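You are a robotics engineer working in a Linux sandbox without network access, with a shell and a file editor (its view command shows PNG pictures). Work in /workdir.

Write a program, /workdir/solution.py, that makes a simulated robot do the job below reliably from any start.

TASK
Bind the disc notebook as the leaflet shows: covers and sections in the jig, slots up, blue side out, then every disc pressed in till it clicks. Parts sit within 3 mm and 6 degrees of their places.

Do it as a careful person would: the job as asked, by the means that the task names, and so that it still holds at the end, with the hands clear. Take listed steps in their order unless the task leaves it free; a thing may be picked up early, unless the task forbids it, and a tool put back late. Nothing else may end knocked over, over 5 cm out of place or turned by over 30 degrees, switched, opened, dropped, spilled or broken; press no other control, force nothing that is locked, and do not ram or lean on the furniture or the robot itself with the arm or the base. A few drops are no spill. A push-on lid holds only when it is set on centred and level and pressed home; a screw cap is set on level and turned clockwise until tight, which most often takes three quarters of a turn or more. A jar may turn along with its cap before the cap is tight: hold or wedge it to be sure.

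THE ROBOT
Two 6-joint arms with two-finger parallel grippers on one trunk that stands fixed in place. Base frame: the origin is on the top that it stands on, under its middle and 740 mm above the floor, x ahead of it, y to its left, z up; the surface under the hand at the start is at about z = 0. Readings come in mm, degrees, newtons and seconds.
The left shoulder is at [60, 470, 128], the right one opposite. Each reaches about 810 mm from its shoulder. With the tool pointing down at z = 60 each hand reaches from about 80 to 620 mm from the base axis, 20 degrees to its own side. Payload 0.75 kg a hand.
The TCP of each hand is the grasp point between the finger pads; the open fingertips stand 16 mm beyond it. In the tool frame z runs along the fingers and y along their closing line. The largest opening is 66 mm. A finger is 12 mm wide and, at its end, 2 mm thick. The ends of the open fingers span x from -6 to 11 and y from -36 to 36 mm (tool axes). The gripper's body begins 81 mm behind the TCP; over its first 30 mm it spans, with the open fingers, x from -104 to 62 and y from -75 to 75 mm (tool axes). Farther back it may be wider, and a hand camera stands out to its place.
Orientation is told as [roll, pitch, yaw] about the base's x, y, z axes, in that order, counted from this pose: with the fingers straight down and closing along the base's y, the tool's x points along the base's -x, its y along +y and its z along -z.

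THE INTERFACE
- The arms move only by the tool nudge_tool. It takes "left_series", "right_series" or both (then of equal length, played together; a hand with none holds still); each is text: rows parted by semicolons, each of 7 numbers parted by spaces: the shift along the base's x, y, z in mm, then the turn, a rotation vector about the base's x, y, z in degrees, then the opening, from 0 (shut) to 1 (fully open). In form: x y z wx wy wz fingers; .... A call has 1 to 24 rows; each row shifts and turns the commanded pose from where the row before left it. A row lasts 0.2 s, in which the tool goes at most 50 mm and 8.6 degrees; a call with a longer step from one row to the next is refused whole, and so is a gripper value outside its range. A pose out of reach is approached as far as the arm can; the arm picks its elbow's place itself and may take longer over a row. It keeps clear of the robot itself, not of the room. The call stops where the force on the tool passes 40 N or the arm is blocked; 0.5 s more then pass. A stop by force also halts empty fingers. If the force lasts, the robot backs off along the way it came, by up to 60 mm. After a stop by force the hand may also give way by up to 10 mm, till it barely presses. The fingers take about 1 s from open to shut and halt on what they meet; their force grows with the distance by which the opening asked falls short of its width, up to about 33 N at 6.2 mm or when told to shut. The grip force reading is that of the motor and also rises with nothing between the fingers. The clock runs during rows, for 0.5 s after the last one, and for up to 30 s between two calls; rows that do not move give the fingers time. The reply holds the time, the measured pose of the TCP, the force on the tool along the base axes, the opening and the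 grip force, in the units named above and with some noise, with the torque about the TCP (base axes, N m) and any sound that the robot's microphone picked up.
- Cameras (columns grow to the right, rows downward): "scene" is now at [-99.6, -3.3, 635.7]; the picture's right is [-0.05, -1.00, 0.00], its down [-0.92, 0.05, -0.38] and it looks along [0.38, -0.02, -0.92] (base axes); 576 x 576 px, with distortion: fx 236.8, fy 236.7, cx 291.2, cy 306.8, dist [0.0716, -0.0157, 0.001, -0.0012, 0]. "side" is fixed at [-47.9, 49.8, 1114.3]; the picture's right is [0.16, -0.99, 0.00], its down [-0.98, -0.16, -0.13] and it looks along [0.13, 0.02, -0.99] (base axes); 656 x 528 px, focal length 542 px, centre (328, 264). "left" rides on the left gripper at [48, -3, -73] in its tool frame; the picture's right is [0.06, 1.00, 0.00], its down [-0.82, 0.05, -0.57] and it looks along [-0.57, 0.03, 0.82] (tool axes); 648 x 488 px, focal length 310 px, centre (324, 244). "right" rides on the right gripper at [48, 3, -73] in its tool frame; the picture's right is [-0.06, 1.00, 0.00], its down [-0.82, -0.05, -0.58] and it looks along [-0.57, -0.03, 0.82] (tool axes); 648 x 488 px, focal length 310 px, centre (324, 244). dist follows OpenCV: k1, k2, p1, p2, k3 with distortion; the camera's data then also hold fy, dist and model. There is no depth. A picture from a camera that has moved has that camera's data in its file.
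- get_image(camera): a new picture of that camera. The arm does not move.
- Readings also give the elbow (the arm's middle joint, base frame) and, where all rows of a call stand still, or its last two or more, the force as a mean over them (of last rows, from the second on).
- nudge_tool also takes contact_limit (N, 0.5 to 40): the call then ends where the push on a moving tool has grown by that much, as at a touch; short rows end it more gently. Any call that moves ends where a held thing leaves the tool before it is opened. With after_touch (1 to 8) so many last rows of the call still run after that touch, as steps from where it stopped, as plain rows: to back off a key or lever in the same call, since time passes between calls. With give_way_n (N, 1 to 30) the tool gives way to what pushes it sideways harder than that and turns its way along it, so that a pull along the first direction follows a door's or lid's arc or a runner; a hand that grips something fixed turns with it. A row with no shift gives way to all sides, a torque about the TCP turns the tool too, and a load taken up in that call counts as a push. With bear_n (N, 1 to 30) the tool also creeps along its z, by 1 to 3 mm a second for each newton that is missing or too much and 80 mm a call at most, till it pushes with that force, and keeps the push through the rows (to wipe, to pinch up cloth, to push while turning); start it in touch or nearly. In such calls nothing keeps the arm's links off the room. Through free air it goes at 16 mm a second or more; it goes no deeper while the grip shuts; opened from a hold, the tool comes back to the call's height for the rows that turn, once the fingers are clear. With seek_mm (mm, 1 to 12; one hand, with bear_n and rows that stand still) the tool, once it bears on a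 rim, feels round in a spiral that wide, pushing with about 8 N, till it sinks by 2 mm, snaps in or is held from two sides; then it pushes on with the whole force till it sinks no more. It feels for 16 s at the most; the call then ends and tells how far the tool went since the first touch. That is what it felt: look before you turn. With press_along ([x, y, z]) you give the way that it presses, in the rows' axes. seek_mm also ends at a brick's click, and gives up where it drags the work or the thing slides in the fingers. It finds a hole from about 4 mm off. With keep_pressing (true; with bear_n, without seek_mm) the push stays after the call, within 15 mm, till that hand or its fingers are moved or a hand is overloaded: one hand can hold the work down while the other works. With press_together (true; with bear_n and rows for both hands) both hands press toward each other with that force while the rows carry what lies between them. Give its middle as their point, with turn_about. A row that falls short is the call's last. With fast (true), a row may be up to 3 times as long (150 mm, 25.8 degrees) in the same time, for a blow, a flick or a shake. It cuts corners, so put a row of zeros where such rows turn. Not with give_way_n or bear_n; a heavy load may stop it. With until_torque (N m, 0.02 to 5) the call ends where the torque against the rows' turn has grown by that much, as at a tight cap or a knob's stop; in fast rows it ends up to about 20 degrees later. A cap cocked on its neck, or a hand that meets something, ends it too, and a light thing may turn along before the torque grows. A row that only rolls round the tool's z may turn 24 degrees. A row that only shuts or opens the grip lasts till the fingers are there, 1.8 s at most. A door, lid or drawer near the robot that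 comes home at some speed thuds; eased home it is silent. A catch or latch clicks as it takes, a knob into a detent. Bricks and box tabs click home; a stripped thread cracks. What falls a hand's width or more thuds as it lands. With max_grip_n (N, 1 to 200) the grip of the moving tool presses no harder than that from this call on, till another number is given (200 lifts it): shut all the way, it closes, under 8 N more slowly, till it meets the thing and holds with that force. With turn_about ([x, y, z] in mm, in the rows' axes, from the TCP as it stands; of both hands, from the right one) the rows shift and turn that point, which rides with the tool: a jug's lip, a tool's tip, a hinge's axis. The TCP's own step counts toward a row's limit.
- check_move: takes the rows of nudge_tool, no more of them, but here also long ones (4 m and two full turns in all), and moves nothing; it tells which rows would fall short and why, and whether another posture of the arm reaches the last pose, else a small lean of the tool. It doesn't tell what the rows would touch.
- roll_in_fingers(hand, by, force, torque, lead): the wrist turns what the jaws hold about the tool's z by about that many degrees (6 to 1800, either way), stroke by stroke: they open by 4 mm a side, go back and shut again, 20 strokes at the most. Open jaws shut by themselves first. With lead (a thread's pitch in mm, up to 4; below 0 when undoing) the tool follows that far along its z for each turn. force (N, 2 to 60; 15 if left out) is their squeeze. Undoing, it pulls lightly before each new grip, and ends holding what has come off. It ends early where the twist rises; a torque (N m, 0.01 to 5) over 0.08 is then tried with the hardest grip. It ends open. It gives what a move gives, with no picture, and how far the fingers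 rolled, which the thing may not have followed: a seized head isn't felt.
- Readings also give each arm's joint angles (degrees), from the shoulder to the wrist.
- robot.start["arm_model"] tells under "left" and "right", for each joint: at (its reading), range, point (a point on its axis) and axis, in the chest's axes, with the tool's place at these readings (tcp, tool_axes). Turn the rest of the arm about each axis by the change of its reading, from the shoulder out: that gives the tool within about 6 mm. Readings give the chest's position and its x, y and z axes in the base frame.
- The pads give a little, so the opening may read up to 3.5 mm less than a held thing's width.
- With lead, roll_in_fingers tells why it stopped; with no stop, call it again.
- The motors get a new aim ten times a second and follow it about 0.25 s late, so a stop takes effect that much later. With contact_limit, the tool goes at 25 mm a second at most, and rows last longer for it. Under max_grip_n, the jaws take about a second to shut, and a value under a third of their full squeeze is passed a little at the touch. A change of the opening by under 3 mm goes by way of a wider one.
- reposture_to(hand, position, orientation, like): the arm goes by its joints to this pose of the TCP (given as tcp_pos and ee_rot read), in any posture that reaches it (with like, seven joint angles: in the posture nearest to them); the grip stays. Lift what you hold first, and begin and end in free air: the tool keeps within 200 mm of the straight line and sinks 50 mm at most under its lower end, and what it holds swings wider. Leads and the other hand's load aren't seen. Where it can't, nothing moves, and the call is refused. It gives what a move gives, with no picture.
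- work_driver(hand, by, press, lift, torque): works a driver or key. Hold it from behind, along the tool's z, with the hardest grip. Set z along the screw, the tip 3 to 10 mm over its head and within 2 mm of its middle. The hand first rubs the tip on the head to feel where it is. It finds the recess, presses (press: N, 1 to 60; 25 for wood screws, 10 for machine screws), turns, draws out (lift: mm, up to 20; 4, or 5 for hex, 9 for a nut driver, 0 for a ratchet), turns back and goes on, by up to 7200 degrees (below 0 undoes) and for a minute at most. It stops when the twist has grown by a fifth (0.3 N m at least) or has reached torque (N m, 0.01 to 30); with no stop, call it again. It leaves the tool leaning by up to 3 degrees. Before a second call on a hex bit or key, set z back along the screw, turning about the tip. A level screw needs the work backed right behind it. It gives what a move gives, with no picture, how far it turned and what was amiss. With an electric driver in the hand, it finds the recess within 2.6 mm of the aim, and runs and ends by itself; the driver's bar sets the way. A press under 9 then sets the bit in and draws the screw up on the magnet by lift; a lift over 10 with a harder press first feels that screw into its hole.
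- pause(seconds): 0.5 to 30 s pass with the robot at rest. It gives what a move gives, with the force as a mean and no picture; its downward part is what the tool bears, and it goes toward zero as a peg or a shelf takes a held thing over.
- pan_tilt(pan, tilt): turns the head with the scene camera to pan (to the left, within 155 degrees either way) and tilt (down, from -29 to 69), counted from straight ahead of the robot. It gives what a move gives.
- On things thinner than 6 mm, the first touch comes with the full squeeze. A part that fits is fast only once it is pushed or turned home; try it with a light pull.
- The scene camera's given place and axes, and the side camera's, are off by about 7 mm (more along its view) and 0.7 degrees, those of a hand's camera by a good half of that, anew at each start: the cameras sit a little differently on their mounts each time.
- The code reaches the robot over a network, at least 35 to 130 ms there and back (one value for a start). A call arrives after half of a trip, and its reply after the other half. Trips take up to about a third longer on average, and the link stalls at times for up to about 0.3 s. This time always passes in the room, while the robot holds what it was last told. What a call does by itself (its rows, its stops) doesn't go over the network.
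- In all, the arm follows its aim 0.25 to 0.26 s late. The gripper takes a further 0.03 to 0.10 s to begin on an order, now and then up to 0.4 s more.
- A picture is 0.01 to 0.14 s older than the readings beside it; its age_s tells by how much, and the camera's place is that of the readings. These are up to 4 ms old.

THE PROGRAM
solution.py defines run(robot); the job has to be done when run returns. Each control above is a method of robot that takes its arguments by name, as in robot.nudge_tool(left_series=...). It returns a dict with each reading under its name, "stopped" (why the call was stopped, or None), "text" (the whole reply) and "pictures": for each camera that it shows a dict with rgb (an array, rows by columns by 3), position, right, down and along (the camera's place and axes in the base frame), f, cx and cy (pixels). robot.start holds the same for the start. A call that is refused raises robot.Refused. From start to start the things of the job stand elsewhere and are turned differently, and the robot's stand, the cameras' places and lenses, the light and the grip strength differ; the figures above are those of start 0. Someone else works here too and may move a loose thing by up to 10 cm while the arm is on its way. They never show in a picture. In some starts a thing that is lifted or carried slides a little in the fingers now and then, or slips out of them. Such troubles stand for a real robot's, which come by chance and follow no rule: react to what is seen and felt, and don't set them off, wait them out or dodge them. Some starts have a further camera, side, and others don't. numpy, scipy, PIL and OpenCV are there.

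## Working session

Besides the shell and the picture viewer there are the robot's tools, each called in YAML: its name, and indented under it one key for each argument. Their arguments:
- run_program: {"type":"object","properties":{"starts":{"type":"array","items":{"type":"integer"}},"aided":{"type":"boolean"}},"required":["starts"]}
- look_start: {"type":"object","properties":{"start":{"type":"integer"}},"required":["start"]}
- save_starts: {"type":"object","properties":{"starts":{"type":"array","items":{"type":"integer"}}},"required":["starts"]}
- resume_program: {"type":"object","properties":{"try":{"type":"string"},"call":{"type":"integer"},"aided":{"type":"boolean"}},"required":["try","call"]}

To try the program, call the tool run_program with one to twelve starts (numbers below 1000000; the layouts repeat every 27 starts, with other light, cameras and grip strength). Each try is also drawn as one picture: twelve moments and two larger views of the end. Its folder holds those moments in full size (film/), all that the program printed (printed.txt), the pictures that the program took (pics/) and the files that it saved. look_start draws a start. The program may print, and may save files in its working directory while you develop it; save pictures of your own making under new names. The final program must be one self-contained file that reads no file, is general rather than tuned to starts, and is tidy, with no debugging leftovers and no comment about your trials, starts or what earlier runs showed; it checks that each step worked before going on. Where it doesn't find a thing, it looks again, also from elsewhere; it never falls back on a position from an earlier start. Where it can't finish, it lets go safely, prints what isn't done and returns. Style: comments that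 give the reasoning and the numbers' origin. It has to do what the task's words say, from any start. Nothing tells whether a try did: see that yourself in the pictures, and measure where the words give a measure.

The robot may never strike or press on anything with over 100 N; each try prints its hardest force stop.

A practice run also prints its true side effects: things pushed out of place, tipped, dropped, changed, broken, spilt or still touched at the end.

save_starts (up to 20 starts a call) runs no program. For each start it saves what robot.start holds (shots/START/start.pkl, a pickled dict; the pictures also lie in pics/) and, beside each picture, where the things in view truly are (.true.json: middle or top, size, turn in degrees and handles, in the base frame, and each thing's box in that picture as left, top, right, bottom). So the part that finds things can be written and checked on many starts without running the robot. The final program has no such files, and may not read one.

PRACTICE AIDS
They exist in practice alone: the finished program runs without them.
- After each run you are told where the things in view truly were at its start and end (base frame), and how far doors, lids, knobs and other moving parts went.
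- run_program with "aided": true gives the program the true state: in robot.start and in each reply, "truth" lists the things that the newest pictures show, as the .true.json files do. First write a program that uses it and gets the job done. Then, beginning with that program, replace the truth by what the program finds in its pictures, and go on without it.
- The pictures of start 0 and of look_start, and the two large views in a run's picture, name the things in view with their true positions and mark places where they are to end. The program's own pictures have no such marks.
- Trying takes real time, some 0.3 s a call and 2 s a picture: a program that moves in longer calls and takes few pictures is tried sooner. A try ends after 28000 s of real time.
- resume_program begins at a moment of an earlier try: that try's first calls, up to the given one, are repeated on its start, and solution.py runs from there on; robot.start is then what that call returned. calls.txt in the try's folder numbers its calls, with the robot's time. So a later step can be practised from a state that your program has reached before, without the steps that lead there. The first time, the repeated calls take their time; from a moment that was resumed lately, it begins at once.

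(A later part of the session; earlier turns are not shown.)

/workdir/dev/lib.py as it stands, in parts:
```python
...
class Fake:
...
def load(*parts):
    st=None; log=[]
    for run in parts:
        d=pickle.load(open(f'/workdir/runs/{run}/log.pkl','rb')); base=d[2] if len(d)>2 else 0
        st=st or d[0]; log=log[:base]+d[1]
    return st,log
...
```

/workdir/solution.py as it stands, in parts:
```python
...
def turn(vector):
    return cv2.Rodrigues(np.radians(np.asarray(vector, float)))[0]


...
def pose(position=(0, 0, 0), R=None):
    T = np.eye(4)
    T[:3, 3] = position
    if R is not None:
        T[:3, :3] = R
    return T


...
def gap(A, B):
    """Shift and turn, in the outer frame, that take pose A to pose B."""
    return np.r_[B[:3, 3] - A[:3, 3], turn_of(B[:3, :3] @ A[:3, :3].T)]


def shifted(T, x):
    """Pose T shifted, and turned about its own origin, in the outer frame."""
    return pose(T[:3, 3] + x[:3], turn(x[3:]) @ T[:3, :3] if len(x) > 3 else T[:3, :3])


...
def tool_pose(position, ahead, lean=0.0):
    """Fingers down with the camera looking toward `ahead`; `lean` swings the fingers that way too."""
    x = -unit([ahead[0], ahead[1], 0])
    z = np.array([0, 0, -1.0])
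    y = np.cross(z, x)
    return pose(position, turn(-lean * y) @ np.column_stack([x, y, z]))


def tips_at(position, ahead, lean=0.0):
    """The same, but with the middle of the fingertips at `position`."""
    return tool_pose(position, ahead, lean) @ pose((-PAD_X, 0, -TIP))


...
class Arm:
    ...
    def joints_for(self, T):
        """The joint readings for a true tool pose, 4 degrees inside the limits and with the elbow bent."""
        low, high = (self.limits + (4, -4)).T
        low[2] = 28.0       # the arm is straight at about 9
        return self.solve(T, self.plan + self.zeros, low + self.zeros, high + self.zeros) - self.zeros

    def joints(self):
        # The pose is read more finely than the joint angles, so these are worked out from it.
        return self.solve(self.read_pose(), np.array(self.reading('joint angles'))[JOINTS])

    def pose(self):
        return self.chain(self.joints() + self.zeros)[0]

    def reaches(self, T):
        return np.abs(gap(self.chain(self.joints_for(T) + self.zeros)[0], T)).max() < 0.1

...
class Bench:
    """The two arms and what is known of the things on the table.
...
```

run_program:
  starts: [6001,6003,6005,6006,6008,6010,6012,6014,6016,6017,6019,6020]

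```text
start 6001: the program ran to its end; ended at 783 s after 444 calls; force stops 0; side effects: none; picture: runs/032_start6001/film.png
truly, at the start (base frame, mm): black back cover middle [165.0, 210.0, 62.0], turned -92.0 degrees; yellow leaf section middle [211.0, 208.0, 62.0], turned -92.0 degrees; white leaf section middle [301.0, 205.0, 62.0], turned -92.0 degrees; pink leaf section middle [121.0, 211.0, 62.0], turned -92.0 degrees; blue front cover middle [258.0, 207.0, 62.0], turned -92.0 degrees; binding disc middle [24.0, -130.0, 32.0], turned -96.0 degrees; binding disc middle [20.0, -170.0, 32.0], turned -96.0 degrees; binding disc middle [16.0, -210.0, 32.0], turned -96.0 degrees; binding disc middle [12.0, -249.0, 32.0], turned -96.0 degrees; binding disc middle [92.0, -157.0, 32.0], turned -96.0 degrees; binding disc middle [87.0, -197.0, 32.0], turned -96.0 degrees; binding disc middle [83.0, -237.0, 32.0], turned -96.0 degrees; disc notebook leaflet middle [414.0, -153.0, 133.0], turned -99.0 degrees; sheet rack middle [211.0, 208.0, 21.0], turned -92.0 degrees; disc stand middle [52.0, -193.0, 11.0], turned -96.0 degrees; pen pot middle [560.0, 470.0, 49.0], turned -90.0 degrees
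truly, at the end (base frame, mm): black back cover middle [216.0, -50.0, 62.0], turned -90.0 degrees; yellow leaf section middle [212.0, -50.0, 62.0], turned -90.0 degrees; white leaf section middle [205.0, -50.0, 62.0], turned -90.0 degrees; pink leaf section middle [199.0, -50.0, 62.0], turned -90.0 degrees; blue front cover middle [194.0, -50.0, 62.0], turned -90.0 degrees; binding disc middle [205.0, -125.0, 120.0], turned -90.0 degrees; binding disc middle [205.0, 0.0, 120.0], turned -90.0 degrees; binding disc middle [205.0, -50.0, 120.0], turned -90.0 degrees; binding disc middle [205.0, -100.0, 120.0], turned -90.0 degrees; binding disc middle [205.0, 25.0, 120.0], turned -90.0 degrees; binding disc middle [205.0, -25.0, 120.0], turned -90.0 degrees; binding disc middle [205.0, -75.0, 120.0], turned -90.0 degrees; left clip middle [539.0, -453.0, 64.0], turned to -0.0 degrees (shut 0.0, open 100.0); sheet rack middle [211.0, 208.0, 21.0], turned -92.0 degrees; box lid middle [560.0, -550.0, 78.0], turned -78.0 degrees; pen pot middle [560.0, 470.0, 49.0], turned -90.0 degrees
truly, parts that move: left clip turns from 0 (shut) to 100 (open) degrees: -0 at the start, -0 to -0 on the way, -0 at the end
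The notebook is bound: five sheets in order, blue side out, and seven discs clicked in.

start 6003: the program ran to its end; ended at 985 s after 530 calls; force stops 0; side effects: none; picture: runs/032_start6003/film.png
truly, at the start (base frame, mm): black back cover middle [62.0, 260.0, 62.0], turned -95.0 degrees; yellow leaf section middle [108.0, 256.0, 62.0], turned -95.0 degrees; white leaf section middle [198.0, 249.0, 62.0], turned -95.0 degrees; pink leaf section middle [18.0, 264.0, 62.0], turned -95.0 degrees; blue front cover middle [154.0, 252.0, 62.0], turned -95.0 degrees; binding disc middle [158.0, -226.0, 32.0], turned -124.0 degrees; binding disc middle [135.0, -260.0, 32.0], turned -124.0 degrees; binding disc middle [113.0, -293.0, 32.0], turned -124.0 degrees; binding disc middle [91.0, -326.0, 32.0], turned -124.0 degrees; binding disc middle [205.0, -282.0, 32.0], turned -124.0 degrees; binding disc middle [183.0, -315.0, 32.0], turned -124.0 degrees; binding disc middle [160.0, -348.0, 32.0], turned -124.0 degrees; disc notebook leaflet middle [390.0, 74.0, 133.0], turned -79.0 degrees; sheet rack middle [108.0, 256.0, 21.0], turned -95.0 degrees; disc stand middle [152.0, -295.0, 11.0], turned -124.0 degrees; left clip middle [539.0, -403.0, 64.0], turned to -0.0 degrees (shut 0.0, open 100.0)
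truly, at the end (base frame, mm): black back cover middle [214.0, 0.0, 62.0], turned -90.0 degrees; yellow leaf section middle [210.0, 0.0, 62.0], turned -90.0 degrees; white leaf section middle [204.0, 0.0, 62.0], turned -90.0 degrees; pink leaf section middle [198.0, 0.0, 62.0], turned -90.0 degrees; blue front cover middle [194.0, 0.0, 62.0], turned -90.0 degrees; binding disc middle [204.0, -75.0, 120.0], turned -90.0 degrees; binding disc middle [204.0, 50.0, 120.0], turned -90.0 degrees; binding disc middle [204.0, 0.0, 120.0], turned -90.0 degrees; binding disc middle [204.0, -50.0, 120.0], turned -90.0 degrees; binding disc middle [204.0, 75.0, 120.0], turned -90.0 degrees; binding disc middle [204.0, 25.0, 120.0], turned -91.0 degrees; binding disc middle [204.0, -25.0, 120.0], turned -90.0 degrees; disc stand middle [162.0, -279.0, 11.0], turned -123.0 degrees; left clip middle [539.0, -403.0, 64.0], turned to -0.0 degrees (shut 0.0, open 100.0); sheet rack middle [108.0, 256.0, 21.0], turned -95.0 degrees; box lid middle [560.0, -500.0, 78.0], turned -78.0 degrees
truly, parts that move: left clip turns from 0 (shut) to 100 (open) degrees: -0 at the start, -0 to -0 on the way, -0 at the end
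The notebook is bound: five sheets in order, blue side out, and seven discs clicked in.

start 6005: the program ran to its end; ended at 907 s after 492 calls; force stops 0; side effects: none; picture: runs/032_start6005/film.png
truly, at the start (base frame, mm): black back cover middle [44.0, 215.0, 62.0], turned -72.0 degrees; yellow leaf section middle [88.0, 229.0, 62.0], turned -72.0 degrees; white leaf section middle [173.0, 258.0, 62.0], turned -72.0 degrees; pink leaf section middle [2.0, 201.0, 62.0], turned -72.0 degrees; blue front cover middle [132.0, 244.0, 62.0], turned -72.0 degrees; binding disc middle [82.0, -238.0, 32.0], turned -66.0 degrees; binding disc middle [98.0, -275.0, 32.0], turned -66.0 degrees; binding disc middle [114.0, -311.0, 32.0], turned -66.0 degrees; binding disc middle [130.0, -348.0, 32.0], turned -66.0 degrees; binding disc middle [154.0, -228.0, 32.0], turned -66.0 degrees; binding disc middle [170.0, -265.0, 32.0], turned -66.0 degrees; binding disc middle [186.0, -302.0, 32.0], turned -66.0 degrees; disc notebook leaflet middle [391.0, -36.0, 133.0], turned -82.0 degrees; disc stand middle [137.0, -280.0, 11.0], turned -66.0 degrees; left clip middle [490.0, -403.0, 64.0], turned to -0.0 degrees (shut 0.0, open 100.0); sheet rack middle [88.0, 229.0, 21.0], turned -72.0 degrees
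truly, at the end (base frame, mm): black back cover middle [165.0, 1.0, 62.0], turned -90.0 degrees; yellow leaf section middle [161.0, 1.0, 62.0], turned -90.0 degrees; white leaf section middle [155.0, 0.0, 62.0], turned -90.0 degrees; pink leaf section middle [148.0, 1.0, 62.0], turned -90.0 degrees; blue front cover middle [144.0, 1.0, 62.0], turned -90.0 degrees; binding disc middle [155.0, 50.0, 120.0], turned -90.0 degrees; binding disc middle [155.0, 0.0, 120.0], turned -90.0 degrees; binding disc middle [155.0, -25.0, 120.0], turned -90.0 degrees; binding disc middle [155.0, -50.0, 120.0], turned -90.0 degrees; binding disc middle [155.0, -75.0, 120.0], turned -90.0 degrees; binding disc middle [155.0, 75.0, 120.0], turned -90.0 degrees; binding disc middle [155.0, 25.0, 120.0], turned -90.0 degrees; left clip middle [490.0, -403.0, 64.0], turned to -0.0 degrees (shut 0.0, open 100.0); box lid middle [510.0, -500.0, 78.0], turned -78.0 degrees; pen pot middle [510.0, 520.0, 49.0], turned -90.0 degrees; disc stand middle [141.0, -259.0, 11.0], turned -65.0 degrees
truly, parts that move: left clip turns from 0 (shut) to 100 (open) degrees: -0 at the start, -0 to -0 on the way, -0 at the end
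The notebook is bound: five sheets in order, blue side out, and seven discs clicked in.

start 6006: the program ran to its end; ended at 887 s after 491 calls; force stops 0; side effects: none; picture: runs/032_start6006/film.png
truly, at the start (base frame, mm): black back cover middle [149.0, -234.0, 62.0], turned 97.0 degrees; yellow leaf section middle [103.0, -239.0, 62.0], turned 97.0 degrees; white leaf section middle [13.0, -250.0, 62.0], turned 97.0 degrees; pink leaf section middle [192.0, -229.0, 62.0], turned 97.0 degrees; blue front cover middle [57.0, -245.0, 62.0], turned 97.0 degrees; binding disc middle [161.0, 242.0, 32.0], turned 89.0 degrees; binding disc middle [161.0, 282.0, 32.0], turned 89.0 degrees; binding disc middle [162.0, 322.0, 32.0], turned 89.0 degrees; binding disc middle [162.0, 362.0, 32.0], turned 89.0 degrees; binding disc middle [91.0, 263.0, 32.0], turned 89.0 degrees; binding disc middle [91.0, 303.0, 32.0], turned 89.0 degrees; binding disc middle [92.0, 343.0, 32.0], turned 89.0 degrees; disc stand middle [127.0, 302.0, 11.0], turned 89.0 degrees; sheet rack middle [103.0, -239.0, 21.0], turned 97.0 degrees
truly, at the end (base frame, mm): black back cover middle [84.0, 50.0, 62.0], turned 90.0 degrees; yellow leaf section middle [88.0, 50.0, 62.0], turned 90.0 degrees; white leaf section middle [95.0, 50.0, 62.0], turned 90.0 degrees; pink leaf section middle [101.0, 50.0, 62.0], turned 90.0 degrees; blue front cover middle [106.0, 50.0, 62.0], turned 90.0 degrees; binding disc middle [95.0, 125.0, 120.0], turned 90.0 degrees; binding disc middle [95.0, -25.0, 120.0], turned 90.0 degrees; binding disc middle [95.0, 25.0, 120.0], turned 90.0 degrees; binding disc middle [95.0, 75.0, 120.0], turned 90.0 degrees; binding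 disc middle [95.0, 0.0, 120.0], turned 90.0 degrees; binding disc middle [95.0, 50.0, 120.0], turned 90.0 degrees; binding disc middle [95.0, 100.0, 120.0], turned 90.0 degrees; disc stand middle [141.0, 291.0, 11.0], turned 86.0 degrees; sheet rack middle [102.0, -239.0, 21.0], turned 97.0 degrees
truly, parts that move: left clip turns from 0 (shut) to 100 (open) degrees: -0 at the start, -0 to -0 on the way, -0 at the end
The notebook is bound: five sheets in order, blue side out, and seven discs clicked in.

start 6008: the program ran to its end; ended at 779 s after 447 calls; force stops 0; side effects: none; picture: runs/032_start6008/film.png
truly, at the start (base frame, mm): black back cover middle [120.0, 242.0, 62.0], turned -106.0 degrees; yellow leaf section middle [165.0, 229.0, 62.0], turned -106.0 degrees; white leaf section middle [251.0, 204.0, 62.0], turned -106.0 degrees; pink leaf section middle [78.0, 254.0, 62.0], turned -106.0 degrees; blue front cover middle [209.0, 216.0, 62.0], turned -106.0 degrees; binding disc middle [106.0, -242.0, 32.0], turned -106.0 degrees; binding disc middle [95.0, -281.0, 32.0], turned -106.0 degrees; binding disc middle [84.0, -319.0, 32.0], turned -106.0 degrees; binding disc middle [74.0, -358.0, 32.0], turned -106.0 degrees; binding disc middle [168.0, -280.0, 32.0], turned -106.0 degrees; binding disc middle [157.0, -319.0, 32.0], turned -106.0 degrees; binding disc middle [146.0, -357.0, 32.0], turned -106.0 degrees; disc notebook leaflet middle [466.0, -146.0, 133.0], turned -99.0 degrees; disc stand middle [122.0, -309.0, 11.0], turned -106.0 degrees; sheet rack middle [165.0, 229.0, 21.0], turned -106.0 degrees; left clip middle [539.0, -453.0, 64.0], turned to -0.0 degrees (shut 0.0, open 100.0)
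truly, at the end (base frame, mm): black back cover middle [216.0, -50.0, 62.0], turned -90.0 degrees; yellow leaf section middle [212.0, -50.0, 62.0], turned -90.0 degrees; white leaf section middle [205.0, -50.0, 62.0], turned -90.0 degrees; pink leaf section middle [199.0, -50.0, 62.0], turned -90.0 degrees; blue front cover middle [195.0, -50.0, 62.0], turned -90.0 degrees; binding disc middle [205.0, -125.0, 120.0], turned -90.0 degrees; binding disc middle [205.0, 0.0, 120.0], turned -90.0 degrees; binding disc middle [205.0, -50.0, 120.0], turned -90.0 degrees; binding disc middle [205.0, -100.0, 120.0], turned -90.0 degrees; binding disc middle [205.0, 25.0, 120.0], turned -90.0 degrees; binding disc middle [205.0, -25.0, 120.0], turned -90.0 degrees; binding disc middle [205.0, -75.0, 120.0], turned -90.0 degrees; disc stand middle [110.0, -290.0, 11.0], turned -103.0 degrees; left clip middle [539.0, -453.0, 64.0], turned to -0.0 degrees (shut 0.0, open 100.0); sheet rack middle [165.0, 229.0, 21.0], turned -106.0 degrees; box lid middle [560.0, -550.0, 78.0], turned -78.0 degrees
truly, parts that move: left clip turns from 0 (shut) to 100 (open) degrees: -0 at the start, -0 to -0 on the way, -0 at the end
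The notebook is bound: five sheets in order, blue side out, and seven discs clicked in.

start 6010: the program ran to its end; ended at 910 s after 502 calls; force stops 0; side effects: none; picture: runs/032_start6010/film.png
truly, at the start (base frame, mm): black back cover middle [159.0, 229.0, 62.0], turned -101.0 degrees; yellow leaf section middle [204.0, 221.0, 62.0], turned -101.0 degrees; white leaf section middle [293.0, 204.0, 62.0], turned -101.0 degrees; pink leaf section middle [116.0, 237.0, 62.0], turned -101.0 degrees; blue front cover middle [250.0, 212.0, 62.0], turned -101.0 degrees; binding disc middle [185.0, -231.0, 32.0], turned -115.0 degrees; binding disc middle [168.0, -268.0, 32.0], turned -115.0 degrees; binding disc middle [150.0, -304.0, 32.0], turned -115.0 degrees; binding disc middle [133.0, -340.0, 32.0], turned -115.0 degrees; binding disc middle [239.0, -280.0, 32.0], turned -115.0 degrees; binding disc middle [222.0, -316.0, 32.0], turned -115.0 degrees; binding disc middle [205.0, -352.0, 32.0], turned -115.0 degrees; disc notebook leaflet middle [451.0, -52.0, 133.0], turned -89.0 degrees; sheet rack middle [204.0, 221.0, 21.0], turned -101.0 degrees; disc stand middle [190.0, -300.0, 11.0], turned -115.0 degrees; left clip middle [540.0, -453.0, 64.0], turned to -0.0 degrees (shut 0.0, open 100.0)
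truly, at the end (base frame, mm): black back cover middle [216.0, -49.0, 62.0], turned -90.0 degrees; yellow leaf section middle [212.0, -49.0, 62.0], turned -90.0 degrees; white leaf section middle [204.0, -50.0, 62.0], turned -90.0 degrees; pink leaf section middle [198.0, -49.0, 62.0], turned -90.0 degrees; blue front cover middle [194.0, -49.0, 62.0], turned -90.0 degrees; binding disc middle [204.0, -125.0, 120.0], turned -90.0 degrees; binding disc middle [204.0, 0.0, 120.0], turned -90.0 degrees; binding disc middle [204.0, -50.0, 120.0], turned -90.0 degrees; binding disc middle [204.0, -100.0, 120.0], turned -90.0 degrees; binding disc middle [204.0, 25.0, 120.0], turned -90.0 degrees; binding disc middle [204.0, -25.0, 120.0], turned -90.0 degrees; binding disc middle [204.0, -75.0, 120.0], turned -90.0 degrees; disc stand middle [209.0, -290.0, 11.0], turned -113.0 degrees; left clip middle [540.0, -453.0, 64.0], turned to -0.0 degrees (shut 0.0, open 100.0); sheet rack middle [205.0, 220.0, 21.0], turned -101.0 degrees; box lid middle [560.0, -550.0, 78.0], turned -78.0 degrees
truly, parts that move: left clip turns from 0 (shut) to 100 (open) degrees: -0 at the start, -0 to -0 on the way, -0 at the end
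The notebook is bound: five sheets in order, blue side out, and seven discs clicked in.

start 6012: the program ran to its end; ended at 820 s after 463 calls; force stops 0; side effects: none; picture: runs/032_start6012/film.png
truly, at the start (base frame, mm): black back cover middle [70.0, 224.0, 62.0], turned -74.0 degrees; yellow leaf section middle [114.0, 237.0, 62.0], turned -74.0 degrees; white leaf section middle [201.0, 261.0, 62.0], turned -74.0 degrees; pink leaf section middle [28.0, 212.0, 62.0], turned -74.0 degrees; blue front cover middle [159.0, 249.0, 62.0], turned -74.0 degrees; binding disc middle [42.0, -200.0, 32.0], turned -102.0 degrees; binding disc middle [34.0, -239.0, 32.0], turned -102.0 degrees; binding disc middle [26.0, -278.0, 32.0], turned -102.0 degrees; binding disc middle [17.0, -318.0, 32.0], turned -102.0 degrees; binding disc middle [106.0, -234.0, 32.0], turned -102.0 degrees; binding disc middle [98.0, -273.0, 32.0], turned -102.0 degrees; binding disc middle [90.0, -312.0, 32.0], turned -102.0 degrees; disc notebook leaflet middle [469.0, -119.0, 133.0], turned -106.0 degrees; disc stand middle [63.0, -266.0, 11.0], turned -102.0 degrees; sheet rack middle [114.0, 237.0, 21.0], turned -74.0 degrees; left clip middle [539.0, -453.0, 64.0], turned to -0.0 degrees (shut 0.0, open 100.0)
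truly, at the end (base frame, mm): black back cover middle [215.0, -50.0, 62.0], turned -90.0 degrees; yellow leaf section middle [210.0, -50.0, 62.0], turned -90.0 degrees; white leaf section middle [204.0, -50.0, 62.0], turned -90.0 degrees; pink leaf section middle [198.0, -50.0, 62.0], turned -90.0 degrees; blue front cover middle [194.0, -50.0, 62.0], turned -90.0 degrees; binding disc middle [204.0, -125.0, 120.0], turned -90.0 degrees; binding disc middle [204.0, 0.0, 120.0], turned -90.0 degrees; binding disc middle [204.0, -50.0, 120.0], turned -90.0 degrees; binding disc middle [204.0, -100.0, 120.0], turned -90.0 degrees; binding disc middle [204.0, 25.0, 120.0], turned -90.0 degrees; binding disc middle [204.0, -25.0, 120.0], turned -90.0 degrees; binding disc middle [204.0, -75.0, 120.0], turned -90.0 degrees; left clip middle [539.0, -453.0, 64.0], turned to -0.0 degrees (shut 0.0, open 100.0); sheet rack middle [114.0, 237.0, 21.0], turned -74.0 degrees; box lid middle [560.0, -550.0, 78.0], turned -78.0 degrees; pen pot middle [560.0, 470.0, 49.0], turned -90.0 degrees
truly, parts that move: left clip turns from 0 (shut) to 100 (open) degrees: -0 at the start, -0 to -0 on the way, -0 at the end
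The notebook is bound: five sheets in order, blue side out, and seven discs clicked in.

start 6014: the program ran to its end; ended at 814 s after 447 calls; force stops 0; side effects: none; picture: runs/032_start6014/film.png
truly, at the start (base frame, mm): black back cover middle [112.0, 244.0, 62.0], turned -88.0 degrees; yellow leaf section middle [158.0, 245.0, 62.0], turned -88.0 degrees; white leaf section middle [248.0, 248.0, 62.0], turned -88.0 degrees; pink leaf section middle [68.0, 242.0, 62.0], turned -88.0 degrees; blue front cover middle [204.0, 246.0, 62.0], turned -88.0 degrees; binding disc middle [20.0, -122.0, 32.0], turned -90.0 degrees; binding disc middle [20.0, -162.0, 32.0], turned -90.0 degrees; binding disc middle [21.0, -202.0, 32.0], turned -90.0 degrees; binding disc middle [21.0, -242.0, 32.0], turned -90.0 degrees; binding disc middle [90.0, -141.0, 32.0], turned -90.0 degrees; binding disc middle [91.0, -181.0, 32.0], turned -90.0 degrees; binding disc middle [91.0, -221.0, 32.0], turned -90.0 degrees; disc notebook leaflet middle [408.0, -107.0, 133.0], turned -80.0 degrees; sheet rack middle [158.0, 245.0, 21.0], turned -88.0 degrees; disc stand middle [54.0, -181.0, 11.0], turned -90.0 degrees; pen pot middle [560.0, 470.0, 49.0], turned -90.0 degrees
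truly, at the end (base frame, mm): black back cover middle [217.0, -50.0, 62.0], turned -90.0 degrees; yellow leaf section middle [210.0, -50.0, 62.0], turned -90.0 degrees; white leaf section middle [204.0, -50.0, 62.0], turned -90.0 degrees; pink leaf section middle [198.0, -50.0, 62.0], turned -90.0 degrees; blue front cover middle [194.0, -50.0, 62.0], turned -90.0 degrees; binding disc middle [204.0, -125.0, 120.0], turned -90.0 degrees; binding disc middle [204.0, 0.0, 120.0], turned -91.0 degrees; binding disc middle [204.0, -50.0, 120.0], turned -90.0 degrees; binding disc middle [204.0, -100.0, 120.0], turned -90.0 degrees; binding disc middle [204.0, 25.0, 120.0], turned -90.0 degrees; binding disc middle [204.0, -25.0, 120.0], turned -90.0 degrees; binding disc middle [204.0, -75.0, 120.0], turned -90.0 degrees; sheet rack middle [158.0, 245.0, 21.0], turned -88.0 degrees; left clip middle [539.0, -453.0, 64.0], turned to -0.0 degrees (shut 0.0, open 100.0); box lid middle [560.0, -550.0, 78.0], turned -78.0 degrees; pen pot middle [560.0, 470.0, 49.0], turned -90.0 degrees
truly, parts that move: left clip turns from 0 (shut) to 100 (open) degrees: -0 at the start, -0 to -0 on the way, -0 at the end
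The notebook is bound: five sheets in order, blue side out, and seven discs clicked in.

start 6016: the program ran to its end; ended at 901 s after 493 calls; force stops 0; side effects: none; picture: runs/032_start6016/film.png
truly, at the start (base frame, mm): black back cover middle [36.0, 262.0, 62.0], turned -101.0 degrees; yellow leaf section middle [81.0, 252.0, 62.0], turned -101.0 degrees; white leaf section middle [170.0, 235.0, 62.0], turned -101.0 degrees; pink leaf section middle [-7.0, 270.0, 62.0], turned -101.0 degrees; blue front cover middle [127.0, 243.0, 62.0], turned -101.0 degrees; binding disc middle [45.0, -227.0, 32.0], turned -93.0 degrees; binding disc middle [43.0, -267.0, 32.0], turned -93.0 degrees; binding disc middle [40.0, -307.0, 32.0], turned -93.0 degrees; binding disc middle [38.0, -347.0, 32.0], turned -93.0 degrees; binding disc middle [114.0, -251.0, 32.0], turned -93.0 degrees; binding disc middle [111.0, -291.0, 32.0], turned -93.0 degrees; binding disc middle [109.0, -331.0, 32.0], turned -93.0 degrees; disc notebook leaflet middle [374.0, -106.0, 133.0], turned -76.0 degrees; sheet rack middle [81.0, 252.0, 21.0], turned -101.0 degrees; disc stand middle [75.0, -289.0, 11.0], turned -93.0 degrees; left clip middle [490.0, -453.0, 64.0], turned to -0.0 degrees (shut 0.0, open 100.0)
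truly, at the end (base frame, mm): black back cover middle [167.0, -50.0, 62.0], turned -90.0 degrees; yellow leaf section middle [160.0, -49.0, 62.0], turned -90.0 degrees; white leaf section middle [154.0, -50.0, 62.0], turned -90.0 degrees; pink leaf section middle [148.0, -49.0, 62.0], turned -90.0 degrees; blue front cover middle [144.0, -49.0, 62.0], turned -90.0 degrees; binding disc middle [154.0, -125.0, 120.0], turned -90.0 degrees; binding disc middle [154.0, 0.0, 120.0], turned -90.0 degrees; binding disc middle [154.0, -50.0, 120.0], turned -90.0 degrees; binding disc middle [154.0, -100.0, 120.0], turned -90.0 degrees; binding disc middle [154.0, 25.0, 120.0], turned -90.0 degrees; binding disc middle [154.0, -25.0, 120.0], turned -90.0 degrees; binding disc middle [154.0, -75.0, 120.0], turned -90.0 degrees; left clip middle [490.0, -453.0, 64.0], turned to -0.0 degrees (shut 0.0, open 100.0); box lid middle [510.0, -550.0, 78.0], turned -78.0 degrees; pen pot middle [510.0, 470.0, 49.0], turned -90.0 degrees; clip box middle [510.0, -550.0, 38.0], turned -78.0 degrees
truly, parts that move: left clip turns from 0 (shut) to 100 (open) degrees: -0 at the start, -0 to -0 on the way, -0 at the end
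The notebook is bound: five sheets in order, blue side out, and seven discs clicked in.

start 6017: the program ran to its end; ended at 382 s after 218 calls; force stops 0; side effects: none; picture: runs/032_start6017/film.png
truly, at the start (base frame, mm): black back cover middle [64.0, 213.0, 62.0], turned -59.0 degrees; yellow leaf section middle [104.0, 237.0, 62.0], turned -59.0 degrees; white leaf section middle [181.0, 283.0, 62.0], turned -59.0 degrees; pink leaf section middle [27.0, 191.0, 62.0], turned -59.0 degrees; blue front cover middle [144.0, 261.0, 62.0], turned -59.0 degrees; binding disc middle [197.0, -226.0, 32.0], turned -92.0 degrees; binding disc middle [196.0, -266.0, 32.0], turned -92.0 degrees; binding disc middle [195.0, -306.0, 32.0], turned -92.0 degrees; binding disc middle [194.0, -346.0, 32.0], turned -92.0 degrees; binding disc middle [267.0, -248.0, 32.0], turned -92.0 degrees; binding disc middle [266.0, -288.0, 32.0], turned -92.0 degrees; binding disc middle [264.0, -328.0, 32.0], turned -92.0 degrees; disc notebook leaflet middle [460.0, -167.0, 133.0], turned -75.0 degrees; disc stand middle [229.0, -287.0, 11.0], turned -92.0 degrees; left clip middle [539.0, -453.0, 64.0], turned to -0.0 degrees (shut 0.0, open 100.0); sheet rack middle [104.0, 237.0, 21.0], turned -59.0 degrees
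truly, at the end (base frame, mm): black back cover middle [214.0, -50.0, 62.0], turned -90.0 degrees; yellow leaf section middle [210.0, -50.0, 62.0], turned -90.0 degrees; white leaf section middle [204.0, -50.0, 62.0], turned -90.0 degrees; pink leaf section middle [84.0, 198.0, 45.0], turned -77.0 degrees; blue front cover middle [144.0, 261.0, 62.0], turned -59.0 degrees; binding disc middle [197.0, -226.0, 32.0], turned -92.0 degrees; binding disc middle [196.0, -266.0, 32.0], turned -92.0 degrees; binding disc middle [195.0, -306.0, 32.0], turned -92.0 degrees; binding disc middle [194.0, -346.0, 32.0], turned -92.0 degrees; binding disc middle [267.0, -248.0, 32.0], turned -92.0 degrees; binding disc middle [266.0, -288.0, 32.0], turned -92.0 degrees; binding disc middle [264.0, -328.0, 32.0], turned -92.0 degrees; disc stand middle [229.0, -287.0, 11.0], turned -92.0 degrees; left clip middle [539.0, -453.0, 64.0], turned to -0.0 degrees (shut 0.0, open 100.0); sheet rack middle [104.0, 237.0, 21.0], turned -59.0 degrees; box lid middle [560.0, -550.0, 78.0], turned -78.0 degrees
truly, parts that move: left clip turns from 0 (shut) to 100 (open) degrees: -0 at the start, -0 to -0 on the way, -0 at the end
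The pink sheet slipped out of the hand.
Not done: the rack was not found. Sheets not in the jig: pink, blue; discs not pressed in: 7.

start 6019: the program ran to its end; ended at 823 s after 448 calls; force stops 0; side effects: none; picture: runs/032_start6019/film.png
truly, at the start (base frame, mm): black back cover middle [47.0, 282.0, 62.0], turned -109.0 degrees; yellow leaf section middle [91.0, 266.0, 62.0], turned -109.0 degrees; white leaf section middle [176.0, 237.0, 62.0], turned -109.0 degrees; pink leaf section middle [-1.0, 276.0, 62.0], turned -109.0 degrees; blue front cover middle [135.0, 251.0, 62.0], turned -109.0 degrees; binding disc middle [48.0, -192.0, 32.0], turned -123.0 degrees; binding disc middle [27.0, -226.0, 32.0], turned -123.0 degrees; binding disc middle [5.0, -260.0, 32.0], turned -123.0 degrees; binding disc middle [-16.0, -293.0, 32.0], turned -123.0 degrees; binding disc middle [96.0, -247.0, 32.0], turned -123.0 degrees; binding disc middle [75.0, -280.0, 32.0], turned -123.0 degrees; binding disc middle [53.0, -314.0, 32.0], turned -123.0 degrees; box lid middle [510.0, -500.0, 78.0], turned -78.0 degrees; left clip middle [489.0, -403.0, 64.0], turned to -0.0 degrees (shut 0.0, open 100.0); clip box middle [510.0, -500.0, 38.0], turned -78.0 degrees; right clip middle [531.0, -597.0, 64.0], turned to -0.0 degrees (shut 0.0, open 100.0)
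truly, at the end (base frame, mm): black back cover middle [166.0, 0.0, 62.0], turned -90.0 degrees; yellow leaf section middle [161.0, 0.0, 62.0], turned -91.0 degrees; white leaf section middle [154.0, 0.0, 62.0], turned -90.0 degrees; pink leaf section middle [148.0, 0.0, 62.0], turned -90.0 degrees; blue front cover middle [144.0, 0.0, 62.0], turned -90.0 degrees; binding disc middle [154.0, -75.0, 120.0], turned -90.0 degrees; binding disc middle [154.0, 75.0, 120.0], turned -90.0 degrees; binding disc middle [154.0, 25.0, 120.0], turned -90.0 degrees; binding disc middle [154.0, 0.0, 120.0], turned -90.0 degrees; binding disc middle [154.0, 50.0, 120.0], turned -90.0 degrees; binding disc middle [154.0, -25.0, 120.0], turned -90.0 degrees; binding disc middle [154.0, -50.0, 120.0], turned -90.0 degrees; left clip middle [489.0, -403.0, 64.0], turned to -0.0 degrees (shut 0.0, open 100.0); box lid middle [510.0, -500.0, 78.0], turned -78.0 degrees; pen pot middle [510.0, 520.0, 49.0], turned -90.0 degrees; clip box middle [510.0, -500.0, 38.0], turned -78.0 degrees
truly, parts that move: left clip turns from 0 (shut) to 100 (open) degrees: -0 at the start, -0 to -0 on the way, -0 at the end; right clip turns from 0 (shut) to 100 (open) degrees: -0 at the start, -0 to -0 on the way, -0 at the end
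The notebook is bound: five sheets in order, blue side out, and seven discs clicked in.

start 6020: the program ran to its end; ended at 822 s after 447 calls; force stops 0; side effects: none; picture: runs/032_start6020/film.png
truly, at the start (base frame, mm): black back cover middle [144.0, 227.0, 62.0], turned -98.0 degrees; yellow leaf section middle [190.0, 220.0, 62.0], turned -98.0 degrees; white leaf section middle [279.0, 208.0, 62.0], turned -98.0 degrees; pink leaf section middle [101.0, 232.0, 62.0], turned -98.0 degrees; blue front cover middle [236.0, 214.0, 62.0], turned -98.0 degrees; binding disc middle [152.0, -224.0, 32.0], turned -91.0 degrees; binding disc middle [151.0, -264.0, 32.0], turned -91.0 degrees; binding disc middle [150.0, -304.0, 32.0], turned -91.0 degrees; binding disc middle [149.0, -344.0, 32.0], turned -91.0 degrees; binding disc middle [221.0, -246.0, 32.0], turned -91.0 degrees; binding disc middle [220.0, -286.0, 32.0], turned -91.0 degrees; binding disc middle [219.0, -326.0, 32.0], turned -91.0 degrees; disc notebook leaflet middle [426.0, -99.0, 133.0], turned -88.0 degrees; sheet rack middle [190.0, 220.0, 21.0], turned -98.0 degrees; disc stand middle [184.0, -285.0, 11.0], turned -91.0 degrees; left clip middle [540.0, -453.0, 64.0], turned to -0.0 degrees (shut 0.0, open 100.0)
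truly, at the end (base frame, mm): black back cover middle [217.0, -49.0, 62.0], turned -90.0 degrees; yellow leaf section middle [210.0, -49.0, 62.0], turned -90.0 degrees; white leaf section middle [204.0, -50.0, 62.0], turned -90.0 degrees; pink leaf section middle [198.0, -50.0, 62.0], turned -90.0 degrees; blue front cover middle [194.0, -49.0, 62.0], turned -90.0 degrees; binding disc middle [204.0, 25.0, 120.0], turned -90.0 degrees; binding disc middle [204.0, -25.0, 120.0], turned -90.0 degrees; binding disc middle [204.0, -75.0, 120.0], turned -90.0 degrees; binding disc middle [204.0, -100.0, 120.0], turned -90.0 degrees; binding disc middle [204.0, -125.0, 120.0], turned -90.0 degrees; binding disc middle [204.0, 0.0, 120.0], turned -90.0 degrees; binding disc middle [204.0, -50.0, 120.0], turned -90.0 degrees; disc stand middle [191.0, -264.0, 11.0], turned -95.0 degrees; left clip middle [540.0, -453.0, 64.0], turned to -0.0 degrees (shut 0.0, open 100.0); sheet rack middle [190.0, 220.0, 21.0], turned -98.0 degrees; box lid middle [560.0, -550.0, 78.0], turned -78.0 degrees
truly, parts that move: left clip turns from 0 (shut) to 100 (open) degrees: -0 at the start, -0 to -0 on the way, -0 at the end
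The notebook is bound: five sheets in order, blue side out, and seven discs clicked in.
```

```bash
cd /workdir; sed -n 160,186p runs/032_start6017/calls.txt | tr '\n' ';'; ls runs/032_start6017/pics | grep png | tail -22 | tr '\n' ' '; ls runs/032_start6017/film
```

```text
160 276.0 s nudge_tool;161 278.3 s nudge_tool;162 284.3 s nudge_tool;163 285.7 s nudge_tool;164 287.9 s nudge_tool;165 288.0 s get_image;166 292.6 s nudge_tool;167 292.7 s get_image;168 294.1 s nudge_tool;169 294.2 s get_image;170 296.4 s nudge_tool;171 299.0 s nudge_tool;172 301.4 s nudge_tool;173 301.4 s get_image;174 302.9 s nudge_tool;175 304.2 s nudge_tool;176 305.6 s nudge_tool;177 307.4 s nudge_tool;178 310.3 s nudge_tool;179 313.1 s nudge_tool;180 314.5 s nudge_tool;181 315.7 s nudge_tool;182 316.5 s reposture_to;183 316.6 s get_image;184 319.6 s nudge_tool;185 319.7 s get_image;186 321.1 s nudge_tool;154_left.png 156_left.png 160_left.png 169_right.png 175_right.png 197_right.png 199_left.png 202_left.png 206_left.png 217_right.png 219_left.png 221_left.png 225_scene.png 228_left.png 230_left.png 233_scene.png 236_left.png 238_left.png 241_scene.png 244_left.png 246_left.png 249_scene.png 00_0s.png
01_19s.png
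02_38s.png
03_66s.png
04_92s.png
05_119s.png
06_144s.png
07_185s.png
08_238s.png
09_294s.png
10_328s.png
11_382s.png
```

View /workdir/runs/032_start6017/film.png

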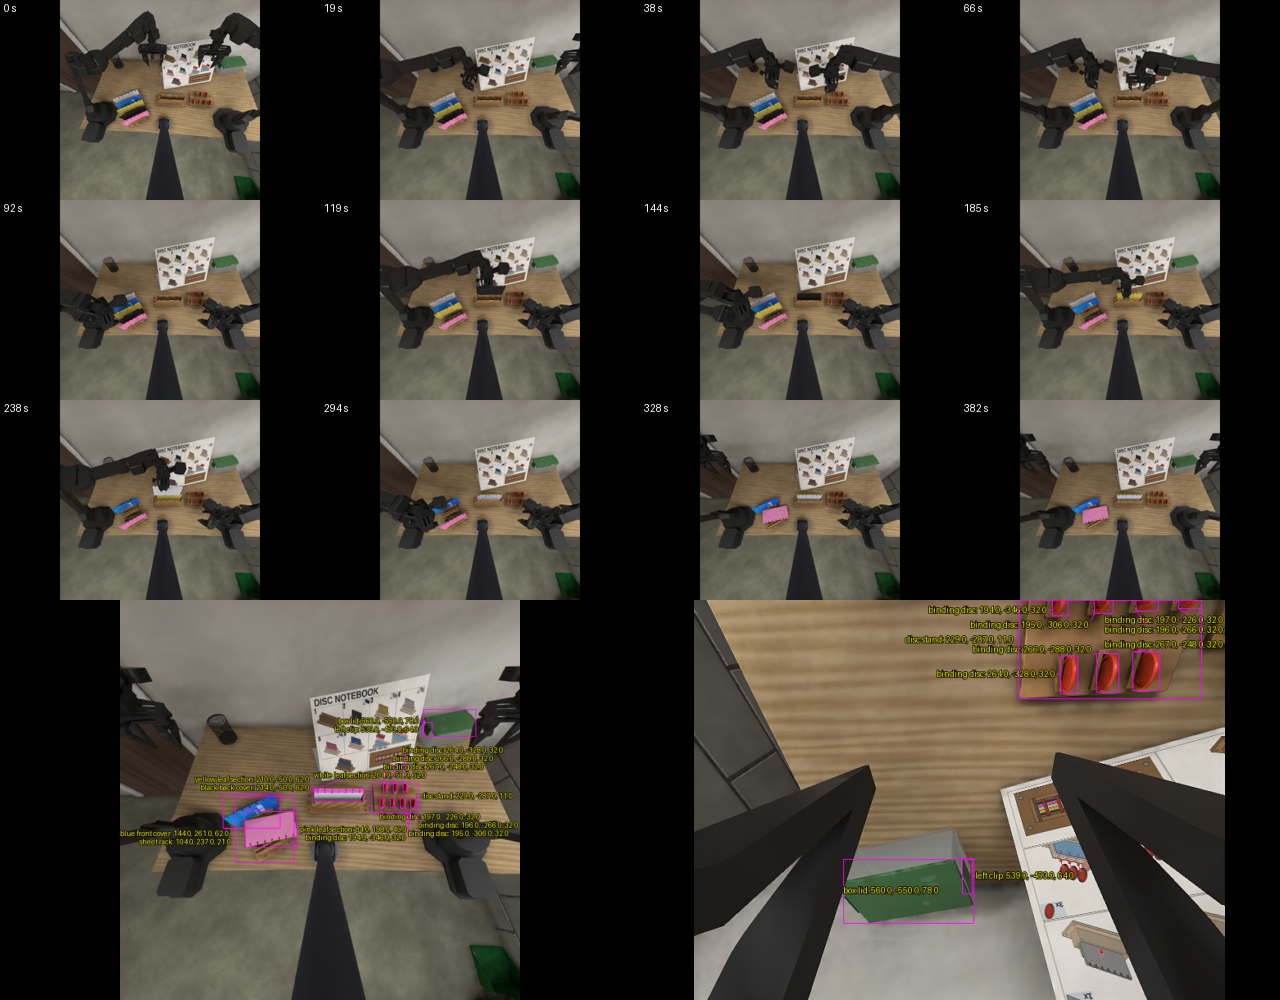

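```bash
cd /workdir; cp solution.py /workdir/dev/final_032.py; cp -r src src_032; cat > dev/t_reach.py <<'E'
exec(open('/workdir/dev/lib.py').read())
st=pickle.load(open('/workdir/shots/0/start.pkl','rb'))
b=Bench(Fake(st)); a=b.arms['left']
print(a.limits.T); print(a.points); print(a.axes); print(a.at)
m=st['arm_model']['left']; print(m.keys())
def reach(a,T):
    best=False
    for yaw in (0,):
        a.plan=a.joints(); 
        for k in np.linspace(0,1,5)[1:]:
            pass
        base=a.points[0]; 
        T0=tool_pose((T[0,3],T[1,3],200),T[:2,3]-base[:2]); a.plan=a.joints_for(T0); a.plan=a.joints_for(T0)
        g=gap(T0,T)
        for k in (0.33,0.66,1): a.plan=a.joints_for(shifted(T0,g*k))
        best|=a.reaches(T)
    return best
# tilt reachable: hand's top displaced toward direction d, closing line in the tilt plane
for side in ('left','right'):
  a=b.arms[side]
  for P in ((30,200),(100,150),(100,240),(180,150),(180,240),(260,220),(150,330)):
    row=[]
    for d in range(0,360,30):
        u=np.array([np.cos(np.radians(d)),np.sin(np.radians(d)),0]); ax=np.cross([0,0,1],u); mx=-1
        for s in (1,-1):
            for t in (0,20,30,40,50,60,70):
                T=tips_at((*P,44),s*ax); T=pose((*P,44),turn(ax*t))@pose((-P[0],-P[1],-44))@T
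                if reach(a,T): mx=max(mx,t)
        row.append(mx)
    print(side,P,row)
E
python3 dev/t_reach.py; tail -5 runs/020_start4/printed.txt; python3 - <<'E'
import cv2,numpy as np,glob
f=sorted(glob.glob('/workdir/runs/020_start4/film/*'))[-1]; im=cv2.imread(f); print(im.shape)
f2=sorted(glob.glob('/workdir/runs/020_start9/film/*'))[-1]
cv2.imwrite('/workdir/pics/z.png',np.hstack([cv2.resize(cv2.imread(x)[170:420,120:460],None,fx=2,fy=2) for x in (f,f2)]))
E
```

```text
[[-175.00 -104.00    2.00 -175.00 -105.00 -175.00]
 [ 175.00   70.00  178.00  175.00  126.00  175.00]]
[[ 60.10 470.00  80.10]
 [ 60.10 470.00 128.10]
 [ 16.20 470.20 430.80]
 [208.00 469.40 487.70]
 [303.80 469.10 516.20]
 [301.90 469.30 411.40]]
[[ 0.00  0.00 -1.00]
 [ 0.00  1.00  0.00]
 [ 0.00  1.00  0.00]
 [-0.96  0.00 -0.28]
 [ 0.00  1.00  0.00]
 [ 0.02 -0.00  1.00]]
[  0.22 -19.47  92.95  -0.12 107.57   0.15]
dict_keys(['at', 'range', 'point', 'axis', 'slides', 'tcp', 'tool_axes'])
left (30, 200) [70, 70, 70, 60, 70, 70, 70, 70, 70, 70, 70, 70]
left (100, 150) [70, 70, 70, 70, 70, 70, 70, 70, 70, 60, 60, 70]
left (100, 240) [70, 70, 70, 50, 60, 70, 70, 70, 70, 70, 70, 70]
left (180, 150) [70, 70, 70, 70, 70, 70, 70, 70, 70, 60, 50, 70]
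left (180, 240) [70, 70, 70, 70, 50, 70, 70, 70, 70, 70, 70, 70]
left (260, 220) [70, 70, 70, 70, 70, 70, 70, 70, 70, 70, 60, 60]
left (150, 330) [70, 70, 70, 70, 30, 70, 70, 70, 70, 70, 70, 70]
right (30, 200) [-1, -1, -1, -1, -1, -1, -1, -1, 70, 70, 70, 60]
right (100, 150) [-1, -1, -1, -1, -1, -1, -1, 70, 70, 70, 70, 70]
right (100, 240) [-1, -1, -1, -1, -1, -1, -1, -1, 70, 70, 70, -1]
right (180, 150) [-1, -1, -1, -1, -1, -1, -1, 70, 70, 70, 70, -1]
right (180, 240) [-1, -1, -1, -1, -1, -1, -1, -1, 70, 70, 70, -1]
right (260, 220) [-1, -1, -1, -1, -1, -1, -1, -1, 70, 70, -1, -1]
right (150, 330) [-1, -1, -1, -1, -1, -1, -1, -1, -1, -1, -1, -1]
    return self.send(aims + aims[-1:])
           ~~~~~~~~~^^^^^^^^^^^^^^^^^^
  File "solution.py", line 242, in send
    raise Slipped
<run_path>.Slipped
(400, 640, 3)
```

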